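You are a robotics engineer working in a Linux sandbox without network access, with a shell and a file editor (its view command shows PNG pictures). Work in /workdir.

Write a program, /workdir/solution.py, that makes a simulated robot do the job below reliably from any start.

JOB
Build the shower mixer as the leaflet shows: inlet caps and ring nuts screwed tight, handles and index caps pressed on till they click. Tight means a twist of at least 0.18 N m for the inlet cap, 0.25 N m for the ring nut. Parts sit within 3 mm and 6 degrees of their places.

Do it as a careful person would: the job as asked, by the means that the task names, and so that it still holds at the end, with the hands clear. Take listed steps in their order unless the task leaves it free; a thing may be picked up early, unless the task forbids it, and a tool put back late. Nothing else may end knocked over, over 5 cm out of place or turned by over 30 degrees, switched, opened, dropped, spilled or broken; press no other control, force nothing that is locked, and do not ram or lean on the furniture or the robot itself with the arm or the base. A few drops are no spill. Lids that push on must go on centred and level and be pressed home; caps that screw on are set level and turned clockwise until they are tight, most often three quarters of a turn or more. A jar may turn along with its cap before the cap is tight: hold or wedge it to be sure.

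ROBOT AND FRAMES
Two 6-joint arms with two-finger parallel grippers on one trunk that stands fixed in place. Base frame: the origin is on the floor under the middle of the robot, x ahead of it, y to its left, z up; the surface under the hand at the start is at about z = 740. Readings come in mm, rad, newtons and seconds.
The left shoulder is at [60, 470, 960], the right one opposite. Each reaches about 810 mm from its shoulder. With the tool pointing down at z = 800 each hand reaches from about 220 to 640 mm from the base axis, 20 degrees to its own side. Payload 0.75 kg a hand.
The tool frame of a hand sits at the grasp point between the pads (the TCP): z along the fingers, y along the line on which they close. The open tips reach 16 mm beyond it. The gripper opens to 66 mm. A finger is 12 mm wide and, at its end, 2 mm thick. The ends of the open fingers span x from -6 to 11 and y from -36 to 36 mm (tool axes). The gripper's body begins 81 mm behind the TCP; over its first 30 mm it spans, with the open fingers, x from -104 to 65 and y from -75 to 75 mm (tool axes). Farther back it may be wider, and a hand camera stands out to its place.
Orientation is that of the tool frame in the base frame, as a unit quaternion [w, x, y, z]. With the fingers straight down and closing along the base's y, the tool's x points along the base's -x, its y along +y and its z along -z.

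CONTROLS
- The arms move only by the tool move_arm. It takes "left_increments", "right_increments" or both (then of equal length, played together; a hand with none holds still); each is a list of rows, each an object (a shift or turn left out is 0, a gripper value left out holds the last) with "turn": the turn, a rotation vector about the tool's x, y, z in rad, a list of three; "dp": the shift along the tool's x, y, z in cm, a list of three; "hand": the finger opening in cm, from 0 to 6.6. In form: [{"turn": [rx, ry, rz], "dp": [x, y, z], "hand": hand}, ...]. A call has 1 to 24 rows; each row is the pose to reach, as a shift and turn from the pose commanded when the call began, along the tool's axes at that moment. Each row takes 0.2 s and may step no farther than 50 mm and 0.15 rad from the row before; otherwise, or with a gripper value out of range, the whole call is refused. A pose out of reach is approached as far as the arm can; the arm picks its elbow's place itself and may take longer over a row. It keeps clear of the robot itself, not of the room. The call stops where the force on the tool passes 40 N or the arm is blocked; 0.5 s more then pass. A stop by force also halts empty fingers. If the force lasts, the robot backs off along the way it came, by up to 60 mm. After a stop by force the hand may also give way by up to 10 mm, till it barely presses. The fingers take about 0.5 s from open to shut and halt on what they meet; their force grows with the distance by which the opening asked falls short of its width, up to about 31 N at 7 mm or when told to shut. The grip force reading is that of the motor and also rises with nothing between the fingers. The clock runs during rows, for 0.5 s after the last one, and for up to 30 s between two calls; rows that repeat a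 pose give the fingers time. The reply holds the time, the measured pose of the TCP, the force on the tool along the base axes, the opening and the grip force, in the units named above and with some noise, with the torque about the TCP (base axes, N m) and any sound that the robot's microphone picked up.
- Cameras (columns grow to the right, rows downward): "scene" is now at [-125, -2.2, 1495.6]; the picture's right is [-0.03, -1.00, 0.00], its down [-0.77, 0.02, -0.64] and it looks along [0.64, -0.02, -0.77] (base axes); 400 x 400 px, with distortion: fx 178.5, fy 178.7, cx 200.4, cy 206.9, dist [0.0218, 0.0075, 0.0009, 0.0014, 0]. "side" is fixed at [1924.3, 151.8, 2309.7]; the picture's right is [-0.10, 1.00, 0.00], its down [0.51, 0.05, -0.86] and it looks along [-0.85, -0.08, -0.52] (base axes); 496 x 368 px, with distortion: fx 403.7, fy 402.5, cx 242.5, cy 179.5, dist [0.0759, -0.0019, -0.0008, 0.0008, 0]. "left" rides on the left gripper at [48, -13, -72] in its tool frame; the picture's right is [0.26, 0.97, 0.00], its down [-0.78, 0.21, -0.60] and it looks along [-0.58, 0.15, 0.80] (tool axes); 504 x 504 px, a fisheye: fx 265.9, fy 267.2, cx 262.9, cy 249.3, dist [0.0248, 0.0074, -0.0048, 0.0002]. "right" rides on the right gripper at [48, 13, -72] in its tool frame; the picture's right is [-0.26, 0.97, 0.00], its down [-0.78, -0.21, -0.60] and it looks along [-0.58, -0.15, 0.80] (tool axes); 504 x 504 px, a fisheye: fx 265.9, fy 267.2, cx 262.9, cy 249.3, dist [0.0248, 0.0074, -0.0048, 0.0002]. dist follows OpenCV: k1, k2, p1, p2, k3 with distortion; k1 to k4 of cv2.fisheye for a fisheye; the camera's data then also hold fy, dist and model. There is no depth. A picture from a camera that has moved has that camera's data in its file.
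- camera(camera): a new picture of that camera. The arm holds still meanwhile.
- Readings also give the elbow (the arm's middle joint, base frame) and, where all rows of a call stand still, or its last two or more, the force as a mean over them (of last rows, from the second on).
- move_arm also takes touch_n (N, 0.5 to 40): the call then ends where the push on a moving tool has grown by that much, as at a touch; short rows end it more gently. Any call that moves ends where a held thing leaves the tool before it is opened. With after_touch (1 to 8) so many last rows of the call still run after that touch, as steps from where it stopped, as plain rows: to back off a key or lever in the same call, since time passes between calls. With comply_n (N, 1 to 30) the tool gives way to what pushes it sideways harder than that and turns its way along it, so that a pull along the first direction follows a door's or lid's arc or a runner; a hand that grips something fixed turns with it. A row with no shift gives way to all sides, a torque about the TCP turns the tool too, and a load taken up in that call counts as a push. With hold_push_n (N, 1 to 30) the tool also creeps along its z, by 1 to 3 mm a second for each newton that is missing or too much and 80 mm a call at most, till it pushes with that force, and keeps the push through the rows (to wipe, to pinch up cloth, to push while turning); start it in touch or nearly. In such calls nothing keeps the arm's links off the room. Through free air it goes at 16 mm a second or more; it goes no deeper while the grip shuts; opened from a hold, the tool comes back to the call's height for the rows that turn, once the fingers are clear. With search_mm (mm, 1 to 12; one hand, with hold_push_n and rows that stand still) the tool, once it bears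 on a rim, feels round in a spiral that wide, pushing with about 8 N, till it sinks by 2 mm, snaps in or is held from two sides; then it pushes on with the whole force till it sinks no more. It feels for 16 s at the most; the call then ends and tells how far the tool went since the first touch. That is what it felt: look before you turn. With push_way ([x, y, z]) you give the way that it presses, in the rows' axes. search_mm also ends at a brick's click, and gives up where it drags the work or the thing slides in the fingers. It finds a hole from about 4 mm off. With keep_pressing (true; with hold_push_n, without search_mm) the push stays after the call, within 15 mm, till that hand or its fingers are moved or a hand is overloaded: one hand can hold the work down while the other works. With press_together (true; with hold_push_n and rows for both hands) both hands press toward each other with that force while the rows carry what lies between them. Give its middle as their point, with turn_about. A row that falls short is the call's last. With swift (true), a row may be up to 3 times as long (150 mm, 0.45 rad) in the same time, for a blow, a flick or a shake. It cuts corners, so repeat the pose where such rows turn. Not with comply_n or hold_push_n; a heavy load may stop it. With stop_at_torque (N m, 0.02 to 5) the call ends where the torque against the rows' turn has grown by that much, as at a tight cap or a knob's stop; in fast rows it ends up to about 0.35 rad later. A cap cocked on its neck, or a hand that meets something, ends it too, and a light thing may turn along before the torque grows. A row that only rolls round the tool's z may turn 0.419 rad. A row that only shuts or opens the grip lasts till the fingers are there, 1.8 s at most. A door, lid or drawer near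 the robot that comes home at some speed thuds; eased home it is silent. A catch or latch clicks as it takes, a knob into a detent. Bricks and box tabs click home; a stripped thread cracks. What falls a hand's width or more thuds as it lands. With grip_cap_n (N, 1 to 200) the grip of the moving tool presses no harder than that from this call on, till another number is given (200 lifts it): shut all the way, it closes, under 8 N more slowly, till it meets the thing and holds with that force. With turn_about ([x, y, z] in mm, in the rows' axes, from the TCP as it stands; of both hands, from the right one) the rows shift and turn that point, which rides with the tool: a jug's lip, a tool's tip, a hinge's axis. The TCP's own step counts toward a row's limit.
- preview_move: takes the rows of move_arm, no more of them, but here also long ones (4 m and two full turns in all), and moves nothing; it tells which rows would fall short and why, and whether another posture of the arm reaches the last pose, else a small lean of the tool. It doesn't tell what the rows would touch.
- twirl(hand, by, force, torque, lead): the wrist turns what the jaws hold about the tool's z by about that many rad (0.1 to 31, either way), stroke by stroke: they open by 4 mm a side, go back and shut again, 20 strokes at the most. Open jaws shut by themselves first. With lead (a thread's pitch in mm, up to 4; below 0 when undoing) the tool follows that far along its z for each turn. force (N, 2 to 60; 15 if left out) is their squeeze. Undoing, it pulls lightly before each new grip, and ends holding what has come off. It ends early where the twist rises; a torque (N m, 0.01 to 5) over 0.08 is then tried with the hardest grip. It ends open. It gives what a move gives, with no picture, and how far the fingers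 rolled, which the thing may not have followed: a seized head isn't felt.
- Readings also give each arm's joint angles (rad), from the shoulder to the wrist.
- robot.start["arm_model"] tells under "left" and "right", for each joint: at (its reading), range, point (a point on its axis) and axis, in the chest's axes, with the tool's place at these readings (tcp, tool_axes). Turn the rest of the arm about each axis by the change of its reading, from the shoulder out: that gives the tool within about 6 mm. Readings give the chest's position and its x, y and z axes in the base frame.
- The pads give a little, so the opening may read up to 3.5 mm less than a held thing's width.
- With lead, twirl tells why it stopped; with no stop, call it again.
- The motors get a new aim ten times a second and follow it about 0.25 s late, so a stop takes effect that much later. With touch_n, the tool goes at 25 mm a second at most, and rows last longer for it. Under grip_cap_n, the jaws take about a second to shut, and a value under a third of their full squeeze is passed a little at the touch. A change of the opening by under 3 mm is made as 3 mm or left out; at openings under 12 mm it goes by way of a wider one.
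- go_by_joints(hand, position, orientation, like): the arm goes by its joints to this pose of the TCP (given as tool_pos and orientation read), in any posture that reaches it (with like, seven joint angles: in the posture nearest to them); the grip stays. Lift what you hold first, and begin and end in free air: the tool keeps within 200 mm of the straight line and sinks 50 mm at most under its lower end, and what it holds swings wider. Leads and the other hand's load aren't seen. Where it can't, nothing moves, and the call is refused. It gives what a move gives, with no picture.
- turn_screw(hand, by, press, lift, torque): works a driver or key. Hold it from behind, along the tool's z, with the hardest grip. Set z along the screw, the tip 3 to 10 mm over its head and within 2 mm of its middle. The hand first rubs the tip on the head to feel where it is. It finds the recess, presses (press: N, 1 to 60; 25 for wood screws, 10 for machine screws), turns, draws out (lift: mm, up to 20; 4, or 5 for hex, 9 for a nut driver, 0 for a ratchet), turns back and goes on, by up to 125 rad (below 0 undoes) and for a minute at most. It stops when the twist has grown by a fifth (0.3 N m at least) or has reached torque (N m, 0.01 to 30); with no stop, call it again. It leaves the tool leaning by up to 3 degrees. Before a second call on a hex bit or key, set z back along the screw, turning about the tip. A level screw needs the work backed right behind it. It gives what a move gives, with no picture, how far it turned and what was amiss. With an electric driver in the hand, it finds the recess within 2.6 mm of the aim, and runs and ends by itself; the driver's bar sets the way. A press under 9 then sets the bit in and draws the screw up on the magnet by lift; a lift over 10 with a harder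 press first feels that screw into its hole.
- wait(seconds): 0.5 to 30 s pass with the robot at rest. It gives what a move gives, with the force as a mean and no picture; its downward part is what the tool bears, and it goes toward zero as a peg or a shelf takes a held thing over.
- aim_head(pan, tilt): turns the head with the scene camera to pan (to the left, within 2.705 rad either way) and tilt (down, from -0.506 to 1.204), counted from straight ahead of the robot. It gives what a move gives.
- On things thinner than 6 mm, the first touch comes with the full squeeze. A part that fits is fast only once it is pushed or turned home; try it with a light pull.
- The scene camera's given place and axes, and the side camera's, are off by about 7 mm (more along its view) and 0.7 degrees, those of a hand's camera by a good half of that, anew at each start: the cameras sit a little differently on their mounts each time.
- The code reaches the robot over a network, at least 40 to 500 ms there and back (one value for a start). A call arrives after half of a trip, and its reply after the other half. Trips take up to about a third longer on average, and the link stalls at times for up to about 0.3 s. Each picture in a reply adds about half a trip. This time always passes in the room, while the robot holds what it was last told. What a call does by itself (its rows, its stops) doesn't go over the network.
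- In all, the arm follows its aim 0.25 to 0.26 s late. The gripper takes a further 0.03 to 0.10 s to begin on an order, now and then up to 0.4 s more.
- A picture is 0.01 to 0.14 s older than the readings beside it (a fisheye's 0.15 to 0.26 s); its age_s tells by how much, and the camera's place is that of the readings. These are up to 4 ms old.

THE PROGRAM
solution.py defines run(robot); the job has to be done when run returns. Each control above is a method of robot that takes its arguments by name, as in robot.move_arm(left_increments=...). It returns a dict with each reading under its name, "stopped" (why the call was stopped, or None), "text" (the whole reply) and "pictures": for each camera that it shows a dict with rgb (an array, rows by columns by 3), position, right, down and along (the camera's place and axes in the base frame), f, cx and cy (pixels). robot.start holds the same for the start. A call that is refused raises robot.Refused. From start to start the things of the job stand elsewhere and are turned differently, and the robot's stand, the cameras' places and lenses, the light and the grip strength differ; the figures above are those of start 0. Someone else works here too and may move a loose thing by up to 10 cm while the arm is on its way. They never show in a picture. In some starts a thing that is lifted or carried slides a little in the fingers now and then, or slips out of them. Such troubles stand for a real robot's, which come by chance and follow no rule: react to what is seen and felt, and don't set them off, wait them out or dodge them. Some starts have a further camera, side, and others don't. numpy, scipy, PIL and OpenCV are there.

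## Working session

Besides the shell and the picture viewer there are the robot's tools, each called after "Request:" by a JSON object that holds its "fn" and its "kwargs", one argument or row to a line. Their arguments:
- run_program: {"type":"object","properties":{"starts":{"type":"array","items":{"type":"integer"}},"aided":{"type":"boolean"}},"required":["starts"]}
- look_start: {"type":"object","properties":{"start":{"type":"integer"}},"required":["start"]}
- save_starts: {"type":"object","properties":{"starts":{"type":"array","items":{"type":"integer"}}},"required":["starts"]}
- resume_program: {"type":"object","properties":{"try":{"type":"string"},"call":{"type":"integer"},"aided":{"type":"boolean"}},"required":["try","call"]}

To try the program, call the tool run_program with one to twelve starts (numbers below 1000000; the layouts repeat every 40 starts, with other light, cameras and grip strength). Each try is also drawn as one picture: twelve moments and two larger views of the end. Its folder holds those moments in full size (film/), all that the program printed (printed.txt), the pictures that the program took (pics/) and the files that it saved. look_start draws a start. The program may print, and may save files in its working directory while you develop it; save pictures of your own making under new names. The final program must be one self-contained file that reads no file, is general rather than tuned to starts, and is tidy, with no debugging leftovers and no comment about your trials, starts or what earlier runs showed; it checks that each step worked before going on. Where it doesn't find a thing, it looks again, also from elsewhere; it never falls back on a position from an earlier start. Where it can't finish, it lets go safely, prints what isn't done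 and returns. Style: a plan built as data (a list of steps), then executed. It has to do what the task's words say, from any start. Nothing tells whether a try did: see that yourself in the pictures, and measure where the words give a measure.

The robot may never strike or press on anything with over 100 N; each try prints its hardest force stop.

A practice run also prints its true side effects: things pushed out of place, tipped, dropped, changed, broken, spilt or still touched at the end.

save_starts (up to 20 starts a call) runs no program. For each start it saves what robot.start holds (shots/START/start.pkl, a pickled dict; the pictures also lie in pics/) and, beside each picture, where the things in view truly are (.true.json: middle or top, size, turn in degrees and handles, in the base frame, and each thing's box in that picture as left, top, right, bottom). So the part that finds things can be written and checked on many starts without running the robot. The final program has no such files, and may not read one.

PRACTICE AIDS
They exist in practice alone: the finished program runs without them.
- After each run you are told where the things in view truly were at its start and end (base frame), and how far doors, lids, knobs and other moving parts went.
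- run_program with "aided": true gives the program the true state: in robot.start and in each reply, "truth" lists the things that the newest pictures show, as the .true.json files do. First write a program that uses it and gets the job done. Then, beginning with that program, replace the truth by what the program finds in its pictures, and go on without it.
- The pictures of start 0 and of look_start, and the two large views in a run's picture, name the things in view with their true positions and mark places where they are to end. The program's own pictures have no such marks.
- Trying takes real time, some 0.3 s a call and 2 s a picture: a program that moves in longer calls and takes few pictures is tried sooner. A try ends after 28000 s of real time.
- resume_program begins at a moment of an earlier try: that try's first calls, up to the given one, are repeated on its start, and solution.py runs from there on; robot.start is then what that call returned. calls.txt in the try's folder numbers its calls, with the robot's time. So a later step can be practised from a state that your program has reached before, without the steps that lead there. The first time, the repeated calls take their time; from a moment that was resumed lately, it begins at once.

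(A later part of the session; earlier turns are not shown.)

Request:
{"fn": "run_program", "kwargs": {
  "starts": [349,351,353,354,355,357,358,336,339,342,345,347],
  "aided": false
}}

```text
start 349: the program ran to its end; ended at 1434 s after 910 calls; force stops 0; side effects: none; picture: runs/039_start349/film.png
truly, at the start (base frame, mm): mixer body middle [506.0, -46.0, 769.0], turned 167.0 degrees; red cartridge middle [616.0, 283.0, 774.0], turned 31.0 degrees; chrome sleeve middle [592.0, -231.0, 762.0], turned -87.0 degrees; mesh strainer middle [515.0, 310.0, 755.0], turned -90.0 degrees; blue cartridge middle [552.0, 309.0, 774.0], turned -92.0 degrees; chrome sleeve middle [602.0, -395.0, 762.0], turned -87.0 degrees; cover plate middle [680.0, -308.0, 749.0], turned -87.0 degrees; inlet cap middle [515.0, 255.0, 754.0], turned -90.0 degrees; ring nut middle [675.0, 325.0, 752.0], turned -90.0 degrees; red handle middle [517.0, -278.0, 759.0], turned -87.0 degrees; red index cap middle [486.0, -222.0, 749.0], turned -87.0 degrees; inlet cap middle [515.0, 193.0, 754.0], turned -90.0 degrees; ring nut middle [675.0, 235.0, 752.0], turned -90.0 degrees; blue handle middle [522.0, -358.0, 759.0], turned -87.0 degrees; blue index cap middle [498.0, -417.0, 749.0], turned -87.0 degrees; cartridge tray middle [600.0, 280.0, 746.0], turned -90.0 degrees
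truly, at the end (base frame, mm): mixer body middle [297.0, 2.0, 769.0], turned 169.0 degrees; red cartridge middle [338.0, -6.0, 800.0], turned -11.0 degrees; chrome sleeve middle [338.0, -7.0, 794.0], turned -52.0 degrees; blue cartridge middle [255.0, 10.0, 800.0], turned -143.0 degrees; chrome sleeve middle [255.0, 10.0, 794.0], turned -27.0 degrees; cover plate middle [296.0, 1.0, 797.0], turned 169.0 degrees; inlet cap middle [288.0, -44.0, 783.0], turned -163.0 degrees; ring nut middle [255.0, 10.0, 795.0], turned 179.0 degrees; red handle middle [338.0, -6.0, 829.0], turned -52.0 degrees; red index cap middle [338.0, -6.0, 845.0], turned -58.0 degrees; inlet cap middle [306.0, 48.0, 783.0], turned -154.0 degrees; ring nut middle [338.0, -6.0, 795.0], turned -164.0 degrees; blue handle middle [255.0, 10.0, 829.0], turned -34.0 degrees; blue index cap middle [255.0, 10.0, 845.0], turned -26.0 degrees; cartridge tray middle [600.0, 280.0, 746.0], turned -90.0 degrees; trim tray middle [592.0, -314.0, 746.0], turned -87.0 degrees
The mixer is built.

start 351: the program ran to its end; ended at 1694 s after 935 calls; force stops 0; side effects: none; picture: runs/039_start351/film.png
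truly, at the start (base frame, mm): mixer body middle [558.0, 105.0, 769.0], turned 79.0 degrees; mesh strainer middle [460.0, 506.0, 755.0], turned -90.0 degrees; red cartridge middle [540.0, 466.0, 774.0], turned -90.0 degrees; chrome sleeve middle [534.0, -99.0, 762.0], turned -93.0 degrees; mesh strainer middle [460.0, 451.0, 755.0], turned -90.0 degrees; blue cartridge middle [499.0, 472.0, 774.0], turned -113.0 degrees; chrome sleeve middle [526.0, -263.0, 762.0], turned -93.0 degrees; cover plate middle [613.0, -185.0, 749.0], turned -93.0 degrees; inlet cap middle [460.0, 396.0, 754.0], turned -90.0 degrees; ring nut middle [620.0, 466.0, 752.0], turned -90.0 degrees; red handle middle [455.0, -137.0, 759.0], turned -93.0 degrees; red index cap middle [430.0, -78.0, 749.0], turned -93.0 degrees; inlet cap middle [460.0, 334.0, 754.0], turned -90.0 degrees; ring nut middle [620.0, 376.0, 752.0], turned -90.0 degrees; blue handle middle [451.0, -217.0, 759.0], turned -93.0 degrees; blue index cap middle [420.0, -274.0, 749.0], turned -93.0 degrees
truly, at the end (base frame, mm): mixer body middle [314.0, 12.0, 769.0], turned 118.0 degrees; red cartridge middle [334.0, -24.0, 800.0], turned -152.0 degrees; chrome sleeve middle [333.0, -25.0, 794.0], turned -72.0 degrees; blue cartridge middle [294.0, 49.0, 800.0], turned 178.0 degrees; chrome sleeve middle [294.0, 49.0, 794.0], turned -51.0 degrees; cover plate middle [314.0, 12.0, 797.0], turned -62.0 degrees; inlet cap middle [272.0, -10.0, 783.0], turned -180.0 degrees; ring nut middle [334.0, -25.0, 795.0], turned 157.0 degrees; red handle middle [334.0, -24.0, 829.0], turned -75.0 degrees; red index cap middle [333.0, -25.0, 846.0], turned -82.0 degrees; inlet cap middle [355.0, 34.0, 783.0], turned 143.0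 degrees; ring nut middle [294.0, 49.0, 795.0], turned -174.0 degrees; blue handle middle [294.0, 49.0, 829.0], turned -60.0 degrees; blue index cap middle [294.0, 49.0, 845.0], turned -54.0 degrees; cartridge tray middle [545.0, 421.0, 746.0], turned -90.0 degrees; trim tray middle [525.0, -181.0, 746.0], turned -93.0 degrees
inlet cap: the left arm was stopped: stopped in row 9 (left hand): the held thing left the tool; the commanded pose is now the measured one
The mixer is built.

start 353: the program ran to its end; ended at 1478 s after 946 calls; force stops 0; side effects: none; picture: runs/039_start353/film.png
truly, at the start (base frame, mm): mixer body middle [544.0, 19.0, 769.0], turned 60.0 degrees; mesh strainer middle [465.0, 415.0, 755.0], turned -90.0 degrees; red cartridge middle [548.0, 352.0, 774.0], turned 136.0 degrees; chrome sleeve middle [525.0, -171.0, 762.0], turned -88.0 degrees; mesh strainer middle [465.0, 360.0, 755.0], turned -90.0 degrees; blue cartridge middle [564.0, 275.0, 774.0], turned 25.0 degrees; chrome sleeve middle [530.0, -335.0, 762.0], turned -88.0 degrees; cover plate middle [610.0, -250.0, 749.0], turned -88.0 degrees; inlet cap middle [465.0, 305.0, 754.0], turned -90.0 degrees; ring nut middle [625.0, 375.0, 752.0], turned -90.0 degrees; red handle middle [449.0, -216.0, 759.0], turned -88.0 degrees; red index cap middle [419.0, -159.0, 749.0], turned -88.0 degrees; inlet cap middle [465.0, 243.0, 754.0], turned -90.0 degrees; ring nut middle [625.0, 285.0, 752.0], turned -90.0 degrees; blue handle middle [452.0, -296.0, 759.0], turned -88.0 degrees; blue index cap middle [426.0, -354.0, 749.0], turned -88.0 degrees
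truly, at the end (base frame, mm): mixer body middle [300.0, 15.0, 769.0], turned 70.0 degrees; chrome sleeve middle [286.0, -24.0, 794.0], turned -57.0 degrees; blue cartridge middle [315.0, 54.0, 800.0], turned -13.0 degrees; chrome sleeve middle [315.0, 55.0, 794.0], turned -38.0 degrees; cover plate middle [301.0, 15.0, 797.0], turned -110.0 degrees; inlet cap middle [256.0, 31.0, 783.0], turned -160.0 degrees; ring nut middle [286.0, -25.0, 795.0], turned -179.0 degrees; red handle middle [286.0, -25.0, 829.0], turned -58.0 degrees; red index cap middle [286.0, -25.0, 845.0], turned -66.0 degrees; inlet cap middle [344.0, -1.0, 783.0], turned -154.0 degrees; ring nut middle [314.0, 54.0, 795.0], turned -168.0 degrees; blue handle middle [315.0, 54.0, 829.0], turned -48.0 degrees; blue index cap middle [315.0, 54.0, 845.0], turned -41.0 degrees; trim tray middle [523.0, -253.0, 746.0], turned -88.0 degrees; cartridge tray middle [550.0, 330.0, 746.0], turned -90.0 degrees
The mixer is built.

start 354: the program ran to its end; ended at 1517 s after 944 calls; force stops 0; side effects: none; picture: runs/039_start354/film.png
truly, at the start (base frame, mm): mixer body middle [458.0, 60.0, 769.0], turned -85.0 degrees; mesh strainer middle [458.0, 398.0, 755.0], turned -91.0 degrees; red cartridge middle [560.0, 326.0, 774.0], turned 4.0 degrees; chrome sleeve middle [557.0, -171.0, 762.0], turned -90.0 degrees; mesh strainer middle [457.0, 343.0, 755.0], turned -91.0 degrees; blue cartridge middle [519.0, 317.0, 774.0], turned 166.0 degrees; chrome sleeve middle [558.0, -335.0, 762.0], turned -90.0 degrees; cover plate middle [640.0, -252.0, 749.0], turned -90.0 degrees; inlet cap middle [455.0, 288.0, 754.0], turned -91.0 degrees; ring nut middle [617.0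, 354.0, 752.0], turned -91.0 degrees; red handle middle [480.0, -213.0, 759.0], turned -90.0 degrees; red index cap middle [452.0, -155.0, 749.0], turned -90.0 degrees; inlet cap middle [454.0, 226.0, 754.0], turned -91.0 degrees; ring nut middle [615.0, 264.0, 752.0], turned -91.0 degrees; blue handle middle [480.0, -293.0, 759.0], turned -90.0 degrees; blue index cap middle [453.0, -351.0, 749.0], turned -90.0 degrees
truly, at the end (base frame, mm): mixer body middle [320.0, 29.0, 769.0], turned -50.0 degrees; red cartridge middle [292.0, 61.0, 800.0], turned -39.0 degrees; chrome sleeve middle [347.0, -3.0, 794.0], turned -63.0 degrees; blue cartridge middle [347.0, -3.0, 800.0], turned 130.0 degrees; chrome sleeve middle [293.0, 61.0, 794.0], turned -38.0 degrees; cover plate middle [319.0, 29.0, 797.0], turned -50.0 degrees; inlet cap middle [356.0, 59.0, 783.0], turned -154.0 degrees; ring nut middle [347.0, -3.0, 795.0], turned -172.0 degrees; red handle middle [292.0, 61.0, 829.0], turned -55.0 degrees; red index cap middle [292.0, 61.0, 845.0], turned -62.0 degrees; inlet cap middle [284.0, -2.0, 783.0], turned -156.0 degrees; ring nut middle [293.0, 61.0, 795.0], turned -165.0 degrees; blue handle middle [347.0, -3.0, 829.0], turned -42.0 degrees; blue index cap middle [347.0, -3.0, 845.0], turned -49.0 degrees; cartridge tray middle [541.0, 311.0, 746.0], turned -91.0 degrees; trim tray middle [552.0, -253.0, 746.0], turned -90.0 degrees
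cover plate: the right arm was stopped: stopped in row 8 (right hand): the held thing left the tool; the commanded pose is now the measured one
The mixer is built.

start 355: the program ran to its end; ended at 1484 s after 888 calls; force stops 0; side effects: none; picture: runs/039_start355/film.png
truly, at the start (base frame, mm): mixer body middle [547.0, 1.0, 769.0], turned 77.0 degrees; red cartridge middle [501.0, 368.0, 774.0], turned -12.0 degrees; chrome sleeve middle [540.0, -185.0, 762.0], turned -86.0 degrees; blue cartridge middle [507.0, 280.0, 774.0], turned 175.0 degrees; chrome sleeve middle [552.0, -349.0, 762.0], turned -86.0 degrees; cover plate middle [629.0, -261.0, 749.0], turned -86.0 degrees; inlet cap middle [460.0, 292.0, 754.0], turned -90.0 degrees; ring nut middle [620.0, 360.0, 752.0], turned -90.0 degrees; red handle middle [467.0, -233.0, 759.0], turned -86.0 degrees; red index cap middle [434.0, -177.0, 749.0], turned -86.0 degrees; inlet cap middle [459.0, 230.0, 754.0], turned -90.0 degrees; ring nut middle [619.0, 270.0, 752.0], turned -90.0 degrees; blue handle middle [472.0, -313.0, 759.0], turned -86.0 degrees; blue index cap middle [449.0, -373.0, 749.0], turned -86.0 degrees; trim tray middle [541.0, -268.0, 746.0], turned -86.0 degrees; cartridge tray middle [545.0, 316.0, 746.0], turned -90.0 degrees
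truly, at the end (base frame, mm): mixer body middle [320.0, 22.0, 769.0], turned 115.0 degrees; red cartridge middle [337.0, -16.0, 800.0], turned -62.0 degrees; chrome sleeve middle [338.0, -16.0, 794.0], turned -56.0 degrees; blue cartridge middle [302.0, 59.0, 800.0], turned 137.0 degrees; chrome sleeve middle [302.0, 60.0, 794.0], turned -35.0 degrees; cover plate middle [320.0, 23.0, 797.0], turned -65.0 degrees; inlet cap middle [277.0, 2.0, 783.0], turned -165.0 degrees; ring nut middle [302.0, 60.0, 795.0], turned -173.0 degrees; red handle middle [337.0, -16.0, 829.0], turned -57.0 degrees; red index cap middle [337.0, -16.0, 845.0], turned -65.0 degrees; inlet cap middle [362.0, 41.0, 783.0], turned -149.0 degrees; ring nut middle [337.0, -17.0, 795.0], turned -168.0 degrees; blue handle middle [302.0, 59.0, 829.0], turned -41.0 degrees; blue index cap middle [302.0, 59.0, 845.0], turned -34.0 degrees; cartridge tray middle [545.0, 316.0, 746.0], turned -90.0 degrees; trim tray middle [541.0, -267.0, 746.0], turned -86.0 degrees
The mixer is built.

start 357: the program ran to its end; ended at 1637 s after 905 calls; force stops 0; side effects: none; picture: runs/039_start357/film.png
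truly, at the start (base frame, mm): mixer body middle [462.0, 77.0, 769.0], turned -7.0 degrees; mesh strainer middle [464.0, 402.0, 755.0], turned -89.0 degrees; red cartridge middle [538.0, 326.0, 774.0], turned -59.0 degrees; chrome sleeve middle [535.0, -194.0, 762.0], turned -94.0 degrees; mesh strainer middle [465.0, 347.0, 755.0], turned -89.0 degrees; blue cartridge middle [563.0, 374.0, 774.0], turned -169.0 degrees; chrome sleeve middle [525.0, -358.0, 762.0], turned -94.0 degrees; cover plate middle [613.0, -282.0, 749.0], turned -94.0 degrees; inlet cap middle [466.0, 292.0, 754.0], turned -89.0 degrees; ring nut middle [625.0, 364.0, 752.0], turned -89.0 degrees; red handle middle [456.0, -231.0, 759.0], turned -94.0 degrees; red index cap middle [432.0, -172.0, 749.0], turned -94.0 degrees; inlet cap middle [467.0, 230.0, 754.0], turned -89.0 degrees; ring nut middle [626.0, 274.0, 752.0], turned -89.0 degrees; blue handle middle [451.0, -311.0, 759.0], turned -94.0 degrees; blue index cap middle [419.0, -367.0, 749.0], turned -94.0 degrees
truly, at the end (base frame, mm): mixer body middle [297.0, 18.0, 769.0], turned 4.0 degrees; red cartridge middle [255.0, 14.0, 800.0], turned -107.0 degrees; chrome sleeve middle [339.0, 20.0, 794.0], turned -62.0 degrees; blue cartridge middle [339.0, 20.0, 800.0], turned 142.0 degrees; chrome sleeve middle [255.0, 14.0, 794.0], turned -39.0 degrees; cover plate middle [296.0, 16.0, 797.0], turned -176.0 degrees; inlet cap middle [293.0, 64.0, 783.0], turned -90.0 degrees; ring nut middle [255.0, 14.0, 795.0], turned -178.0 degrees; red handle middle [255.0, 14.0, 829.0], turned -56.0 degrees; red index cap middle [255.0, 14.0, 845.0], turned -65.0 degrees; inlet cap middle [301.0, -29.0, 783.0], turned -153.0 degrees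; ring nut middle [339.0, 21.0, 795.0], turned -163.0 degrees; blue handle middle [339.0, 20.0, 829.0], turned -55.0 degrees; blue index cap middle [339.0, 20.0, 845.0], turned -49.0 degrees; trim tray middle [525.0, -276.0, 746.0], turned -94.0 degrees; cartridge tray middle [551.0, 318.0, 746.0], turned -89.0 degrees
The mixer is built.

start 358: the program ran to its end; ended at 1816 s after 965 calls; force stops 0; side effects: none; picture: runs/039_start358/film.png
truly, at the start (base frame, mm): mixer body middle [571.0, 9.0, 769.0], turned 7.0 degrees; mesh strainer middle [460.0, 417.0, 755.0], turned -92.0 degrees; red cartridge middle [548.0, 352.0, 774.0], turned 142.0 degrees; chrome sleeve middle [541.0, -186.0, 762.0], turned -87.0 degrees; blue cartridge middle [532.0, 303.0, 774.0], turned -83.0 degrees; chrome sleeve middle [551.0, -350.0, 762.0], turned -87.0 degrees; cover plate middle [629.0, -263.0, 749.0], turned -87.0 degrees; inlet cap middle [456.0, 307.0, 754.0], turned -92.0 degrees; ring nut middle [618.0, 371.0, 752.0], turned -92.0 degrees; red handle middle [467.0, -233.0, 759.0], turned -87.0 degrees; red index cap middle [436.0, -176.0, 749.0], turned -87.0 degrees; inlet cap middle [453.0, 245.0, 754.0], turned -92.0 degrees; ring nut middle [615.0, 281.0, 752.0], turned -92.0 degrees; blue handle middle [472.0, -312.0, 759.0], turned -87.0 degrees; blue index cap middle [448.0, -372.0, 749.0], turned -87.0 degrees; trim tray middle [541.0, -268.0, 746.0], turned -87.0 degrees
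truly, at the end (base frame, mm): mixer body middle [295.0, 14.0, 769.0], turned 3.0 degrees; red cartridge middle [254.0, 12.0, 800.0], turned 85.0 degrees; chrome sleeve middle [254.0, 13.0, 794.0], turned -49.0 degrees; blue cartridge middle [338.0, 16.0, 800.0], turned -121.0 degrees; chrome sleeve middle [337.0, 17.0, 794.0], turned -40.0 degrees; cover plate middle [296.0, 15.0, 797.0], turned -177.0 degrees; inlet cap middle [293.0, 61.0, 783.0], turned -174.0 degrees; ring nut middle [337.0, 17.0, 795.0], turned -156.0 degrees; red handle middle [254.0, 12.0, 829.0], turned -49.0 degrees; red index cap middle [254.0, 12.0, 845.0], turned -57.0 degrees; inlet cap middle [298.0, -33.0, 783.0], turned -144.0 degrees; ring nut middle [254.0, 12.0, 795.0], turned -136.0 degrees; blue handle middle [338.0, 16.0, 829.0], turned -46.0 degrees; blue index cap middle [338.0, 16.0, 845.0], turned -41.0 degrees; cartridge tray middle [541.0, 329.0, 746.0], turned -92.0 degrees; trim tray middle [543.0, -267.0, 746.0], turned -86.0 degrees
The mixer is built.

start 336: the program ran to its end; ended at 1628 s after 892 calls; force stops 0; side effects: none; picture: runs/039_start336/film.png
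truly, at the start (base frame, mm): mixer body middle [607.0, 110.0, 769.0], turned -32.0 degrees; mesh strainer middle [514.0, 468.0, 755.0], turned -94.0 degrees; red cartridge middle [620.0, 398.0, 774.0], turned 149.0 degrees; chrome sleeve middle [599.0, -136.0, 762.0], turned -97.0 degrees; mesh strainer middle [510.0, 413.0, 755.0], turned -94.0 degrees; blue cartridge middle [574.0, 385.0, 774.0], turned -9.0 degrees; chrome sleeve middle [578.0, -298.0, 762.0], turned -97.0 degrees; cover plate middle [671.0, -228.0, 749.0], turned -97.0 degrees; inlet cap middle [506.0, 358.0, 754.0], turned -94.0 degrees; ring nut middle [670.0, 417.0, 752.0], turned -94.0 degrees; red handle middle [517.0, -168.0, 759.0], turned -97.0 degrees; red index cap middle [497.0, -106.0, 749.0], turned -97.0 degrees; inlet cap middle [502.0, 296.0, 754.0], turned -94.0 degrees; ring nut middle [664.0, 327.0, 752.0], turned -94.0 degrees; blue handle middle [507.0, -247.0, 759.0], turned -97.0 degrees; blue index cap middle [472.0, -301.0, 749.0], turned -97.0 degrees
truly, at the end (base frame, mm): mixer body middle [319.0, 37.0, 769.0], turned -2.0 degrees; red cartridge middle [277.0, 39.0, 800.0], turned 92.0 degrees; chrome sleeve middle [361.0, 36.0, 794.0], turned -70.0 degrees; blue cartridge middle [361.0, 36.0, 800.0], turned -55.0 degrees; chrome sleeve middle [277.0, 39.0, 794.0], turned -48.0 degrees; cover plate middle [319.0, 37.0, 797.0], turned 178.0 degrees; inlet cap middle [320.0, 84.0, 783.0], turned -173.0 degrees; ring nut middle [361.0, 36.0, 795.0], turned -178.0 degrees; red handle middle [277.0, 39.0, 829.0], turned -64.0 degrees; red index cap middle [277.0, 39.0, 845.0], turned -71.0 degrees; inlet cap middle [317.0, -9.0, 783.0], turned -178.0 degrees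; ring nut middle [277.0, 39.0, 795.0], turned -176.0 degrees; blue handle middle [361.0, 36.0, 829.0], turned -65.0 degrees; blue index cap middle [361.0, 36.0, 845.0], turned -59.0 degrees; cartridge tray middle [593.0, 377.0, 746.0], turned -94.0 degrees; trim tray middle [583.0, -216.0, 746.0], turned -97.0 degrees
The mixer is built.

start 339: the program ran to its end; ended at 1376 s after 886 calls; force stops 0; side effects: none; picture: runs/039_start339/film.png
truly, at the start (base frame, mm): mixer body middle [497.0, 76.0, 769.0], turned -21.0 degrees; red cartridge middle [545.0, 375.0, 774.0], turned -90.0 degrees; chrome sleeve middle [545.0, -173.0, 762.0], turned -89.0 degrees; mesh strainer middle [465.0, 360.0, 755.0], turned -90.0 degrees; blue cartridge middle [536.0, 300.0, 774.0], turned 61.0 degrees; chrome sleeve middle [547.0, -337.0, 762.0], turned -89.0 degrees; cover plate middle [629.0, -254.0, 749.0], turned -89.0 degrees; inlet cap middle [465.0, 305.0, 754.0], turned -90.0 degrees; ring nut middle [625.0, 375.0, 752.0], turned -90.0 degrees; red handle middle [469.0, -216.0, 759.0], turned -89.0 degrees; red index cap middle [440.0, -158.0, 749.0], turned -89.0 degrees; inlet cap middle [465.0, 243.0, 754.0], turned -90.0 degrees; ring nut middle [625.0, 285.0, 752.0], turned -90.0 degrees; blue handle middle [470.0, -296.0, 759.0], turned -89.0 degrees; blue index cap middle [442.0, -354.0, 749.0], turned -89.0 degrees; trim tray middle [541.0, -255.0, 746.0], turned -89.0 degrees
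truly, at the end (base frame, mm): mixer body middle [303.0, 28.0, 769.0], turned -3.0 degrees; red cartridge middle [261.0, 30.0, 800.0], turned -145.0 degrees; chrome sleeve middle [261.0, 31.0, 794.0], turned -53.0 degrees; blue cartridge middle [345.0, 25.0, 800.0], turned 23.0 degrees; chrome sleeve middle [345.0, 25.0, 794.0], turned -43.0 degrees; cover plate middle [304.0, 27.0, 797.0], turned 176.0 degrees; inlet cap middle [306.0, 75.0, 783.0], turned -171.0 degrees; ring nut middle [345.0, 25.0, 795.0], turned -173.0 degrees; red handle middle [261.0, 30.0, 829.0], turned -53.0 degrees; red index cap middle [261.0, 30.0, 845.0], turned -61.0 degrees; inlet cap middle [300.0, -19.0, 783.0], turned -157.0 degrees; ring nut middle [261.0, 30.0, 795.0], turned -174.0 degrees; blue handle middle [345.0, 25.0, 829.0], turned -52.0 degrees; blue index cap middle [345.0, 25.0, 845.0], turned -44.0 degrees; cartridge tray middle [550.0, 330.0, 746.0], turned -90.0 degrees; trim tray middle [541.0, -255.0, 746.0], turned -89.0 degrees
The mixer is built.

start 342: the program ran to its end; ended at 1411 s after 872 calls; force stops 0; side effects: none; picture: runs/039_start342/film.png
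truly, at the start (base frame, mm): mixer body middle [469.0, 40.0, 769.0], turned -30.0 degrees; mesh strainer middle [455.0, 423.0, 755.0], turned -89.0 degrees; red cartridge middle [509.0, 289.0, 774.0], turned -84.0 degrees; chrome sleeve middle [550.0, -173.0, 762.0], turned -100.0 degrees; mesh strainer middle [456.0, 368.0, 755.0], turned -89.0 degrees; blue cartridge middle [550.0, 332.0, 774.0], turned 40.0 degrees; chrome sleeve middle [521.0, -334.0, 762.0], turned -100.0 degrees; cover plate middle [617.0, -268.0, 749.0], turned -100.0 degrees; inlet cap middle [457.0, 313.0, 754.0], turned -89.0 degrees; ring nut middle [616.0, 385.0, 752.0], turned -89.0 degrees; red handle middle [467.0, -200.0, 759.0], turned -100.0 degrees; red index cap middle [449.0, -138.0, 749.0], turned -100.0 degrees; inlet cap middle [458.0, 251.0, 754.0], turned -89.0 degrees; ring nut middle [617.0, 295.0, 752.0], turned -89.0 degrees; blue handle middle [452.0, -279.0, 759.0], turned -100.0 degrees; blue index cap middle [414.0, -331.0, 749.0], turned -100.0 degrees
truly, at the end (base frame, mm): mixer body middle [299.0, 21.0, 769.0], turned -9.0 degrees; red cartridge middle [257.0, 28.0, 800.0], turned -126.0 degrees; chrome sleeve middle [340.0, 13.0, 794.0], turned -71.0 degrees; blue cartridge middle [340.0, 14.0, 800.0], turned -3.0 degrees; chrome sleeve middle [257.0, 28.0, 794.0], turned -48.0 degrees; cover plate middle [299.0, 21.0, 797.0], turned 170.0 degrees; inlet cap middle [306.0, 67.0, 783.0], turned 146.0 degrees; ring nut middle [340.0, 14.0, 795.0], turned -169.0 degrees; red handle middle [257.0, 28.0, 829.0], turned -65.0 degrees; red index cap middle [257.0, 28.0, 845.0], turned -73.0 degrees; inlet cap middle [291.0, -26.0, 783.0], turned -159.0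 degrees; ring nut middle [257.0, 27.0, 795.0], turned -172.0 degrees; blue handle middle [340.0, 14.0, 829.0], turned -67.0 degrees; blue index cap middle [340.0, 14.0, 845.0], turned -61.0 degrees; cartridge tray middle [542.0, 339.0, 746.0], turned -89.0 degrees; trim tray middle [530.0, -253.0, 746.0], turned -100.0 degrees
The mixer is built.

start 345: the program ran to its end; ended at 1584 s after 946 calls; force stops 0; side effects: none; picture: runs/039_start345/film.png
truly, at the start (base frame, mm): mixer body middle [553.0, 84.0, 769.0], turned -99.0 degrees; mesh strainer middle [465.0, 465.0, 755.0], turned -90.0 degrees; red cartridge middle [565.0, 418.0, 774.0], turned -54.0 degrees; chrome sleeve middle [550.0, -148.0, 762.0], turned -91.0 degrees; mesh strainer middle [465.0, 410.0, 755.0], turned -90.0 degrees; blue cartridge middle [522.0, 434.0, 774.0], turned 92.0 degrees; chrome sleeve middle [548.0, -312.0, 762.0], turned -91.0 degrees; cover plate middle [632.0, -231.0, 749.0], turned -91.0 degrees; inlet cap middle [465.0, 355.0, 754.0], turned -90.0 degrees; ring nut middle [625.0, 425.0, 752.0], turned -90.0 degrees; red handle middle [473.0, -189.0, 759.0], turned -91.0 degrees; red index cap middle [446.0, -130.0, 749.0], turned -91.0 degrees; inlet cap middle [465.0, 293.0, 754.0], turned -90.0 degrees; ring nut middle [625.0, 335.0, 752.0], turned -90.0 degrees; blue handle middle [472.0, -269.0, 759.0], turned -91.0 degrees; blue index cap middle [443.0, -326.0, 749.0], turned -91.0 degrees
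truly, at the end (base frame, mm): mixer body middle [309.0, 9.0, 769.0], turned -2.0 degrees; red cartridge middle [267.0, 10.0, 800.0], turned -115.0 degrees; chrome sleeve middle [351.0, 7.0, 794.0], turned -65.0 degrees; blue cartridge middle [351.0, 7.0, 800.0], turned 40.0 degrees; chrome sleeve middle [267.0, 10.0, 794.0], turned -42.0 degrees; cover plate middle [308.0, 8.0, 797.0], turned 178.0 degrees; inlet cap middle [307.0, -38.0, 783.0], turned -112.0 degrees; ring nut middle [267.0, 10.0, 795.0], turned -115.0 degrees; red handle middle [267.0, 10.0, 829.0], turned -58.0 degrees; red index cap middle [267.0, 10.0, 845.0], turned -66.0 degrees; inlet cap middle [310.0, 56.0, 783.0], turned 136.0 degrees; ring nut middle [351.0, 8.0, 795.0], turned -125.0 degrees; blue handle middle [351.0, 7.0, 829.0], turned -46.0 degrees; blue index cap middle [351.0, 7.0, 845.0], turned -52.0 degrees; cartridge tray middle [550.0, 380.0, 746.0], turned -90.0 degrees; trim tray middle [544.0, -229.0, 746.0], turned -91.0 degrees
The mixer is built.

start 347: the program ran to its end; ended at 1769 s after 951 calls; force stops 0; side effects: none; picture: runs/039_start347/film.png
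truly, at the start (base frame, mm): mixer body middle [594.0, 56.0, 769.0], turned 8.0 degrees; mesh strainer middle [515.0, 465.0, 755.0], turned -90.0 degrees; red cartridge middle [626.0, 428.0, 774.0], turned -113.0 degrees; chrome sleeve middle [594.0, -131.0, 762.0], turned -99.0 degrees; mesh strainer middle [515.0, 410.0, 755.0], turned -90.0 degrees; blue cartridge middle [563.0, 401.0, 774.0], turned 98.0 degrees; chrome sleeve middle [567.0, -292.0, 762.0], turned -99.0 degrees; cover plate middle [663.0, -225.0, 749.0], turned -99.0 degrees; inlet cap middle [515.0, 355.0, 754.0], turned -90.0 degrees; ring nut middle [675.0, 425.0, 752.0], turned -90.0 degrees; red handle middle [512.0, -159.0, 759.0], turned -99.0 degrees; red index cap middle [493.0, -97.0, 749.0], turned -99.0 degrees; inlet cap middle [515.0, 293.0, 754.0], turned -90.0 degrees; ring nut middle [675.0, 335.0, 752.0], turned -90.0 degrees; blue handle middle [498.0, -238.0, 759.0], turned -99.0 degrees; blue index cap middle [461.0, -291.0, 749.0], turned -99.0 degrees
truly, at the end (base frame, mm): mixer body middle [300.0, 6.0, 769.0], turned 3.0 degrees; red cartridge middle [259.0, 3.0, 800.0], turned -169.0 degrees; chrome sleeve middle [343.0, 7.0, 794.0], turned -75.0 degrees; blue cartridge middle [343.0, 7.0, 800.0], turned 47.0 degrees; chrome sleeve middle [259.0, 3.0, 794.0], turned -53.0 degrees; cover plate middle [300.0, 4.0, 797.0], turned -177.0 degrees; inlet cap middle [298.0, 52.0, 783.0], turned 141.0 degrees; ring nut middle [342.0, 8.0, 795.0], turned -179.0 degrees; red handle middle [259.0, 3.0, 829.0], turned -71.0 degrees; red index cap middle [259.0, 3.0, 845.0], turned -74.0 degrees; inlet cap middle [303.0, -41.0, 783.0], turned 178.0 degrees; ring nut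 middle [258.0, 3.0, 795.0], turned -180.0 degrees; blue handle middle [343.0, 7.0, 829.0], turned -69.0 degrees; blue index cap middle [343.0, 7.0, 845.0], turned -73.0 degrees; cartridge tray middle [600.0, 380.0, 746.0], turned -90.0 degrees; trim tray middle [576.0, -211.0, 746.0], turned -99.0 degrees
inlet cap: the inlet cap is no longer where it was
The mixer is built.
```

```bash
cd /workdir && ls runs/039_start349 runs/039_start349/film | head -40; for d in runs/039_*; do echo "== $d"; cat $d/printed.txt; done; cmp solution.py dev/final_036.py && echo same
```

```text
runs/039_start349:
calls.txt
film
film.png
pics
printed.txt
solution.py

runs/039_start349/film:
00_0s.png
01_51s.png
02_91s.png
03_151s.png
04_237s.png
05_329s.png
06_505s.png
07_659s.png
08_813s.png
09_1002s.png
10_1173s.png
11_1434s.png
== runs/039_start336
The mixer is built.
== runs/039_start339
The mixer is built.
== runs/039_start342
The mixer is built.
== runs/039_start345
The mixer is built.
== runs/039_start347
inlet cap: the inlet cap is no longer where it was
The mixer is built.
== runs/039_start349
The mixer is built.
== runs/039_start351
inlet cap: the left arm was stopped: stopped in row 9 (left hand): the held thing left the tool; the commanded pose is now the measured one
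The mixer is built.
== runs/039_start353
The mixer is built.
== runs/039_start354
cover plate: the right arm was stopped: stopped in row 8 (right hand): the held thing left the tool; the commanded pose is now the measured one
The mixer is built.
== runs/039_start355
The mixer is built.
== runs/039_start357
The mixer is built.
== runs/039_start358
The mixer is built.
same
```

View /workdir/runs/039_start354/film.png

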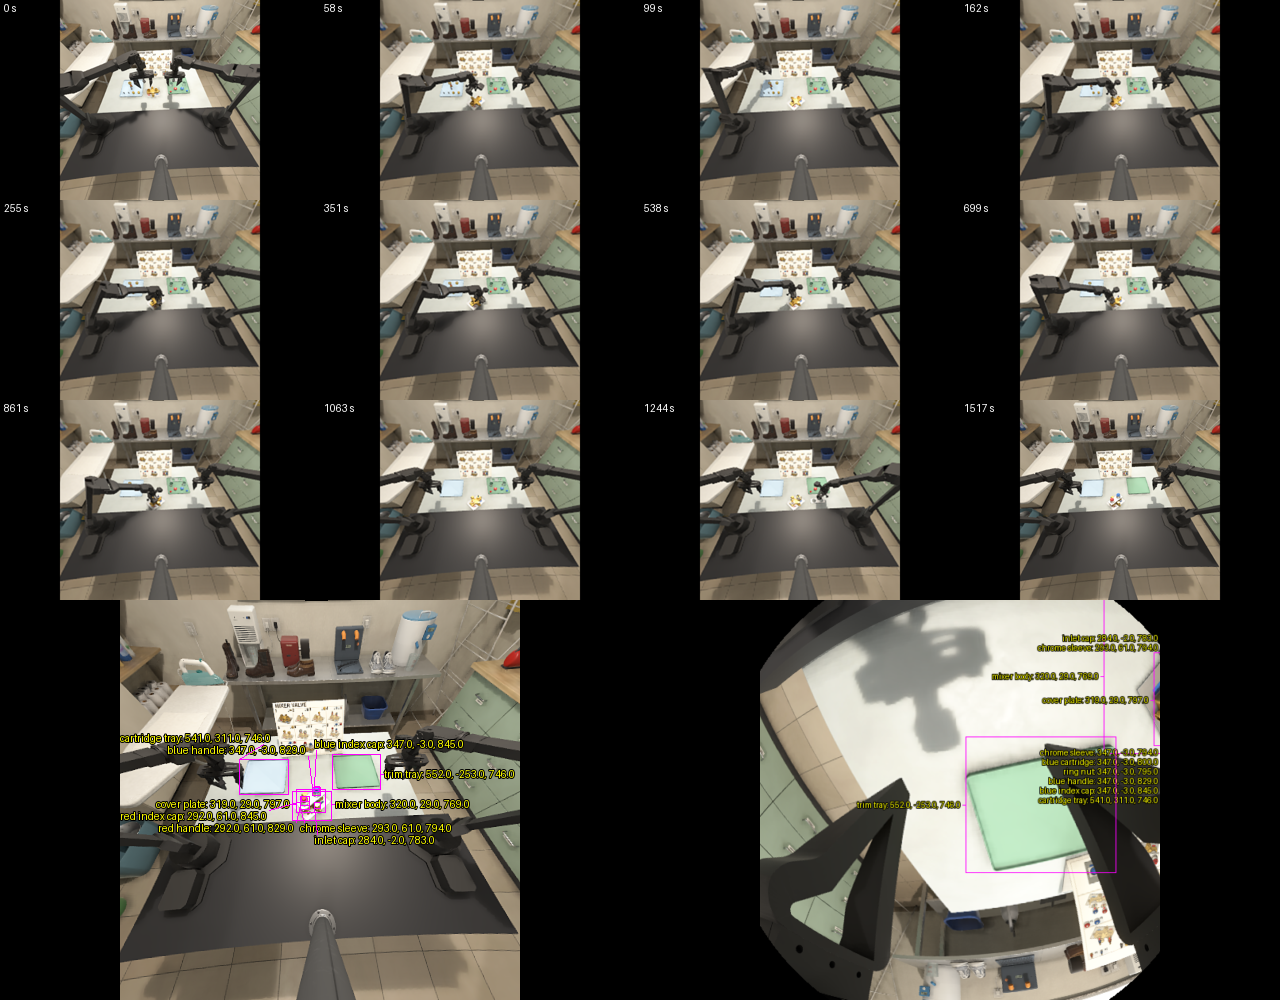

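```bash
cd /workdir && python -c "
import glob,cv2,numpy as np
T=[]
for d in sorted(glob.glob('runs/039_*')):
    f=sorted(glob.glob(d+'/film/11_*'))[0]; im=cv2.imread(f); h,w=im.shape[:2]
    c=cv2.resize(im[int(.33*h):int(.60*h),int(.22*w):int(.76*w)],(480,240),interpolation=cv2.INTER_CUBIC)
    cv2.putText(c,d[-3:],(4,20),0,.7,(0,0,255),2); T.append(c)
cv2.imwrite('dev/ends_039.png',np.vstack([np.hstack(T[i:i+3]) for i in range(0,12,3)]))
"
```

```text
(no output)
```

View /workdir/dev/ends_039.png

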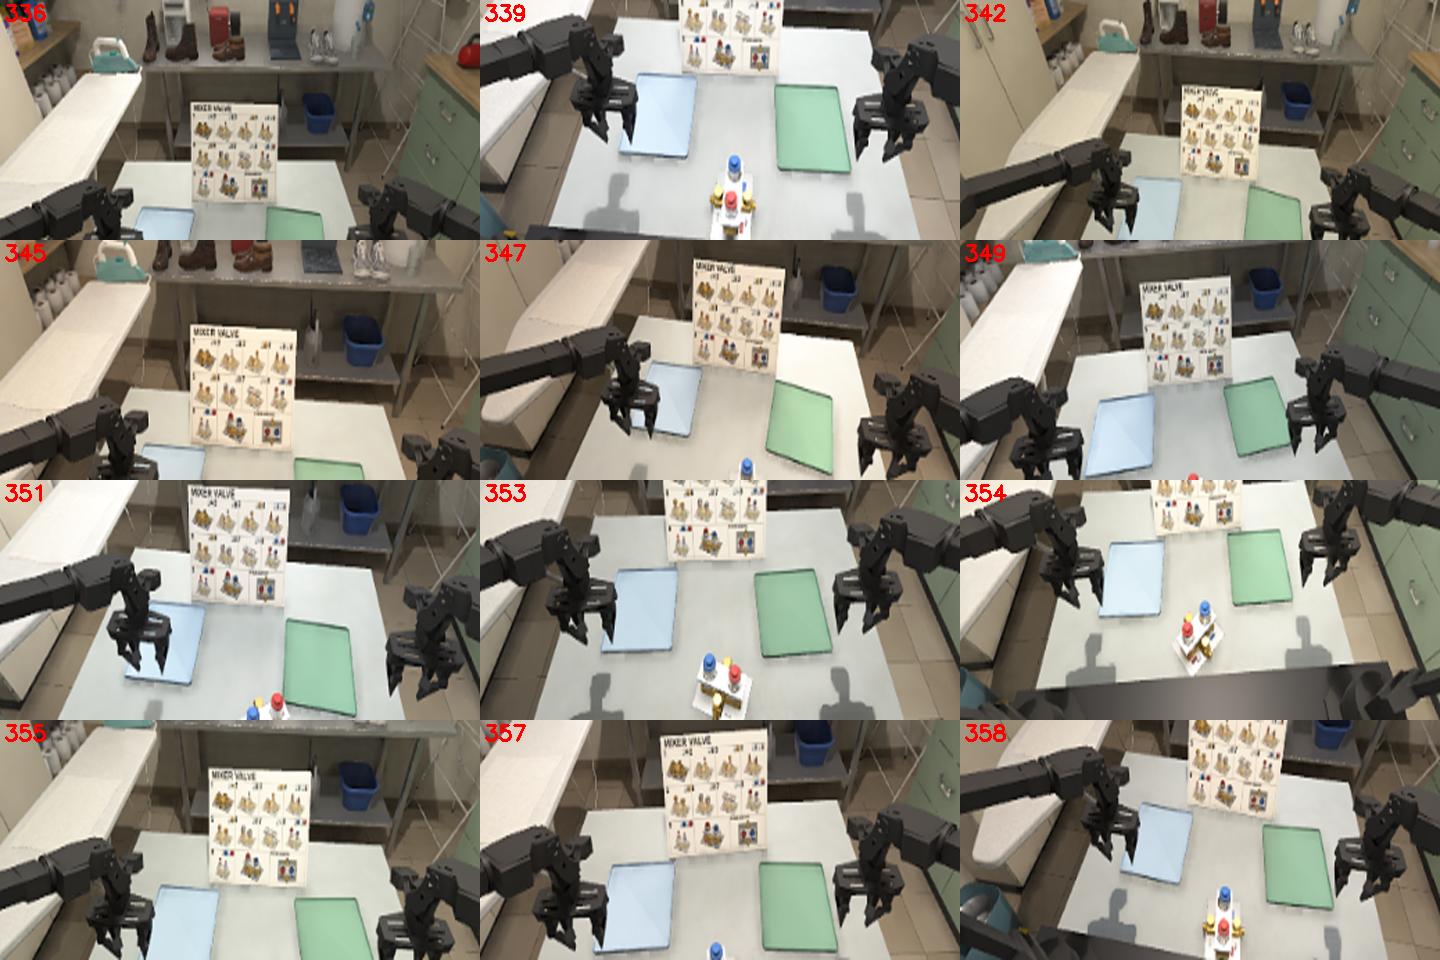

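```bash
cd /workdir && python -c "
import glob,cv2,numpy as np
T=[]
for d in sorted(glob.glob('runs/039_*')):
    f=sorted(glob.glob(d+'/film/11_*'))[0]; im=cv2.imread(f); h,w=im.shape[:2]
    c=cv2.resize(im[int(.42*h):int(.82*h),int(.28*w):int(.72*w)],(374,340),interpolation=cv2.INTER_CUBIC)
    cv2.putText(c,d[-3:],(4,20),0,.7,(0,0,255),2); T.append(c)
cv2.imwrite('dev/ends_039b.png',np.vstack([np.hstack(T[i:i+4]) for i in range(0,12,4)]))
"
```

```text
(no output)
```

View /workdir/dev/ends_039b.png

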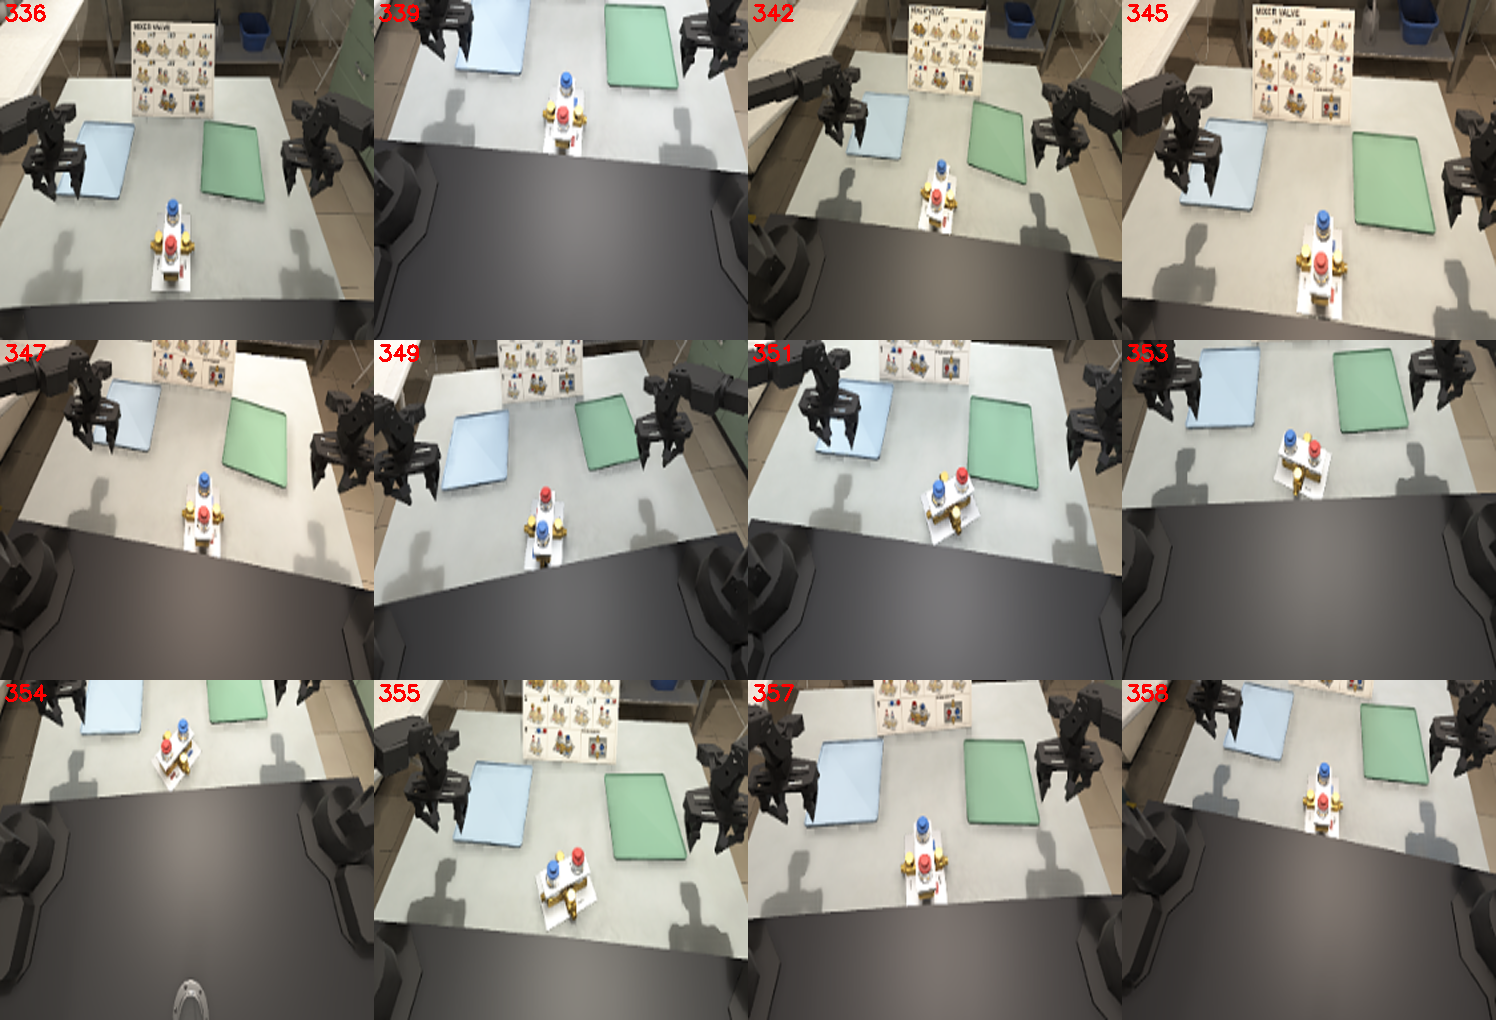

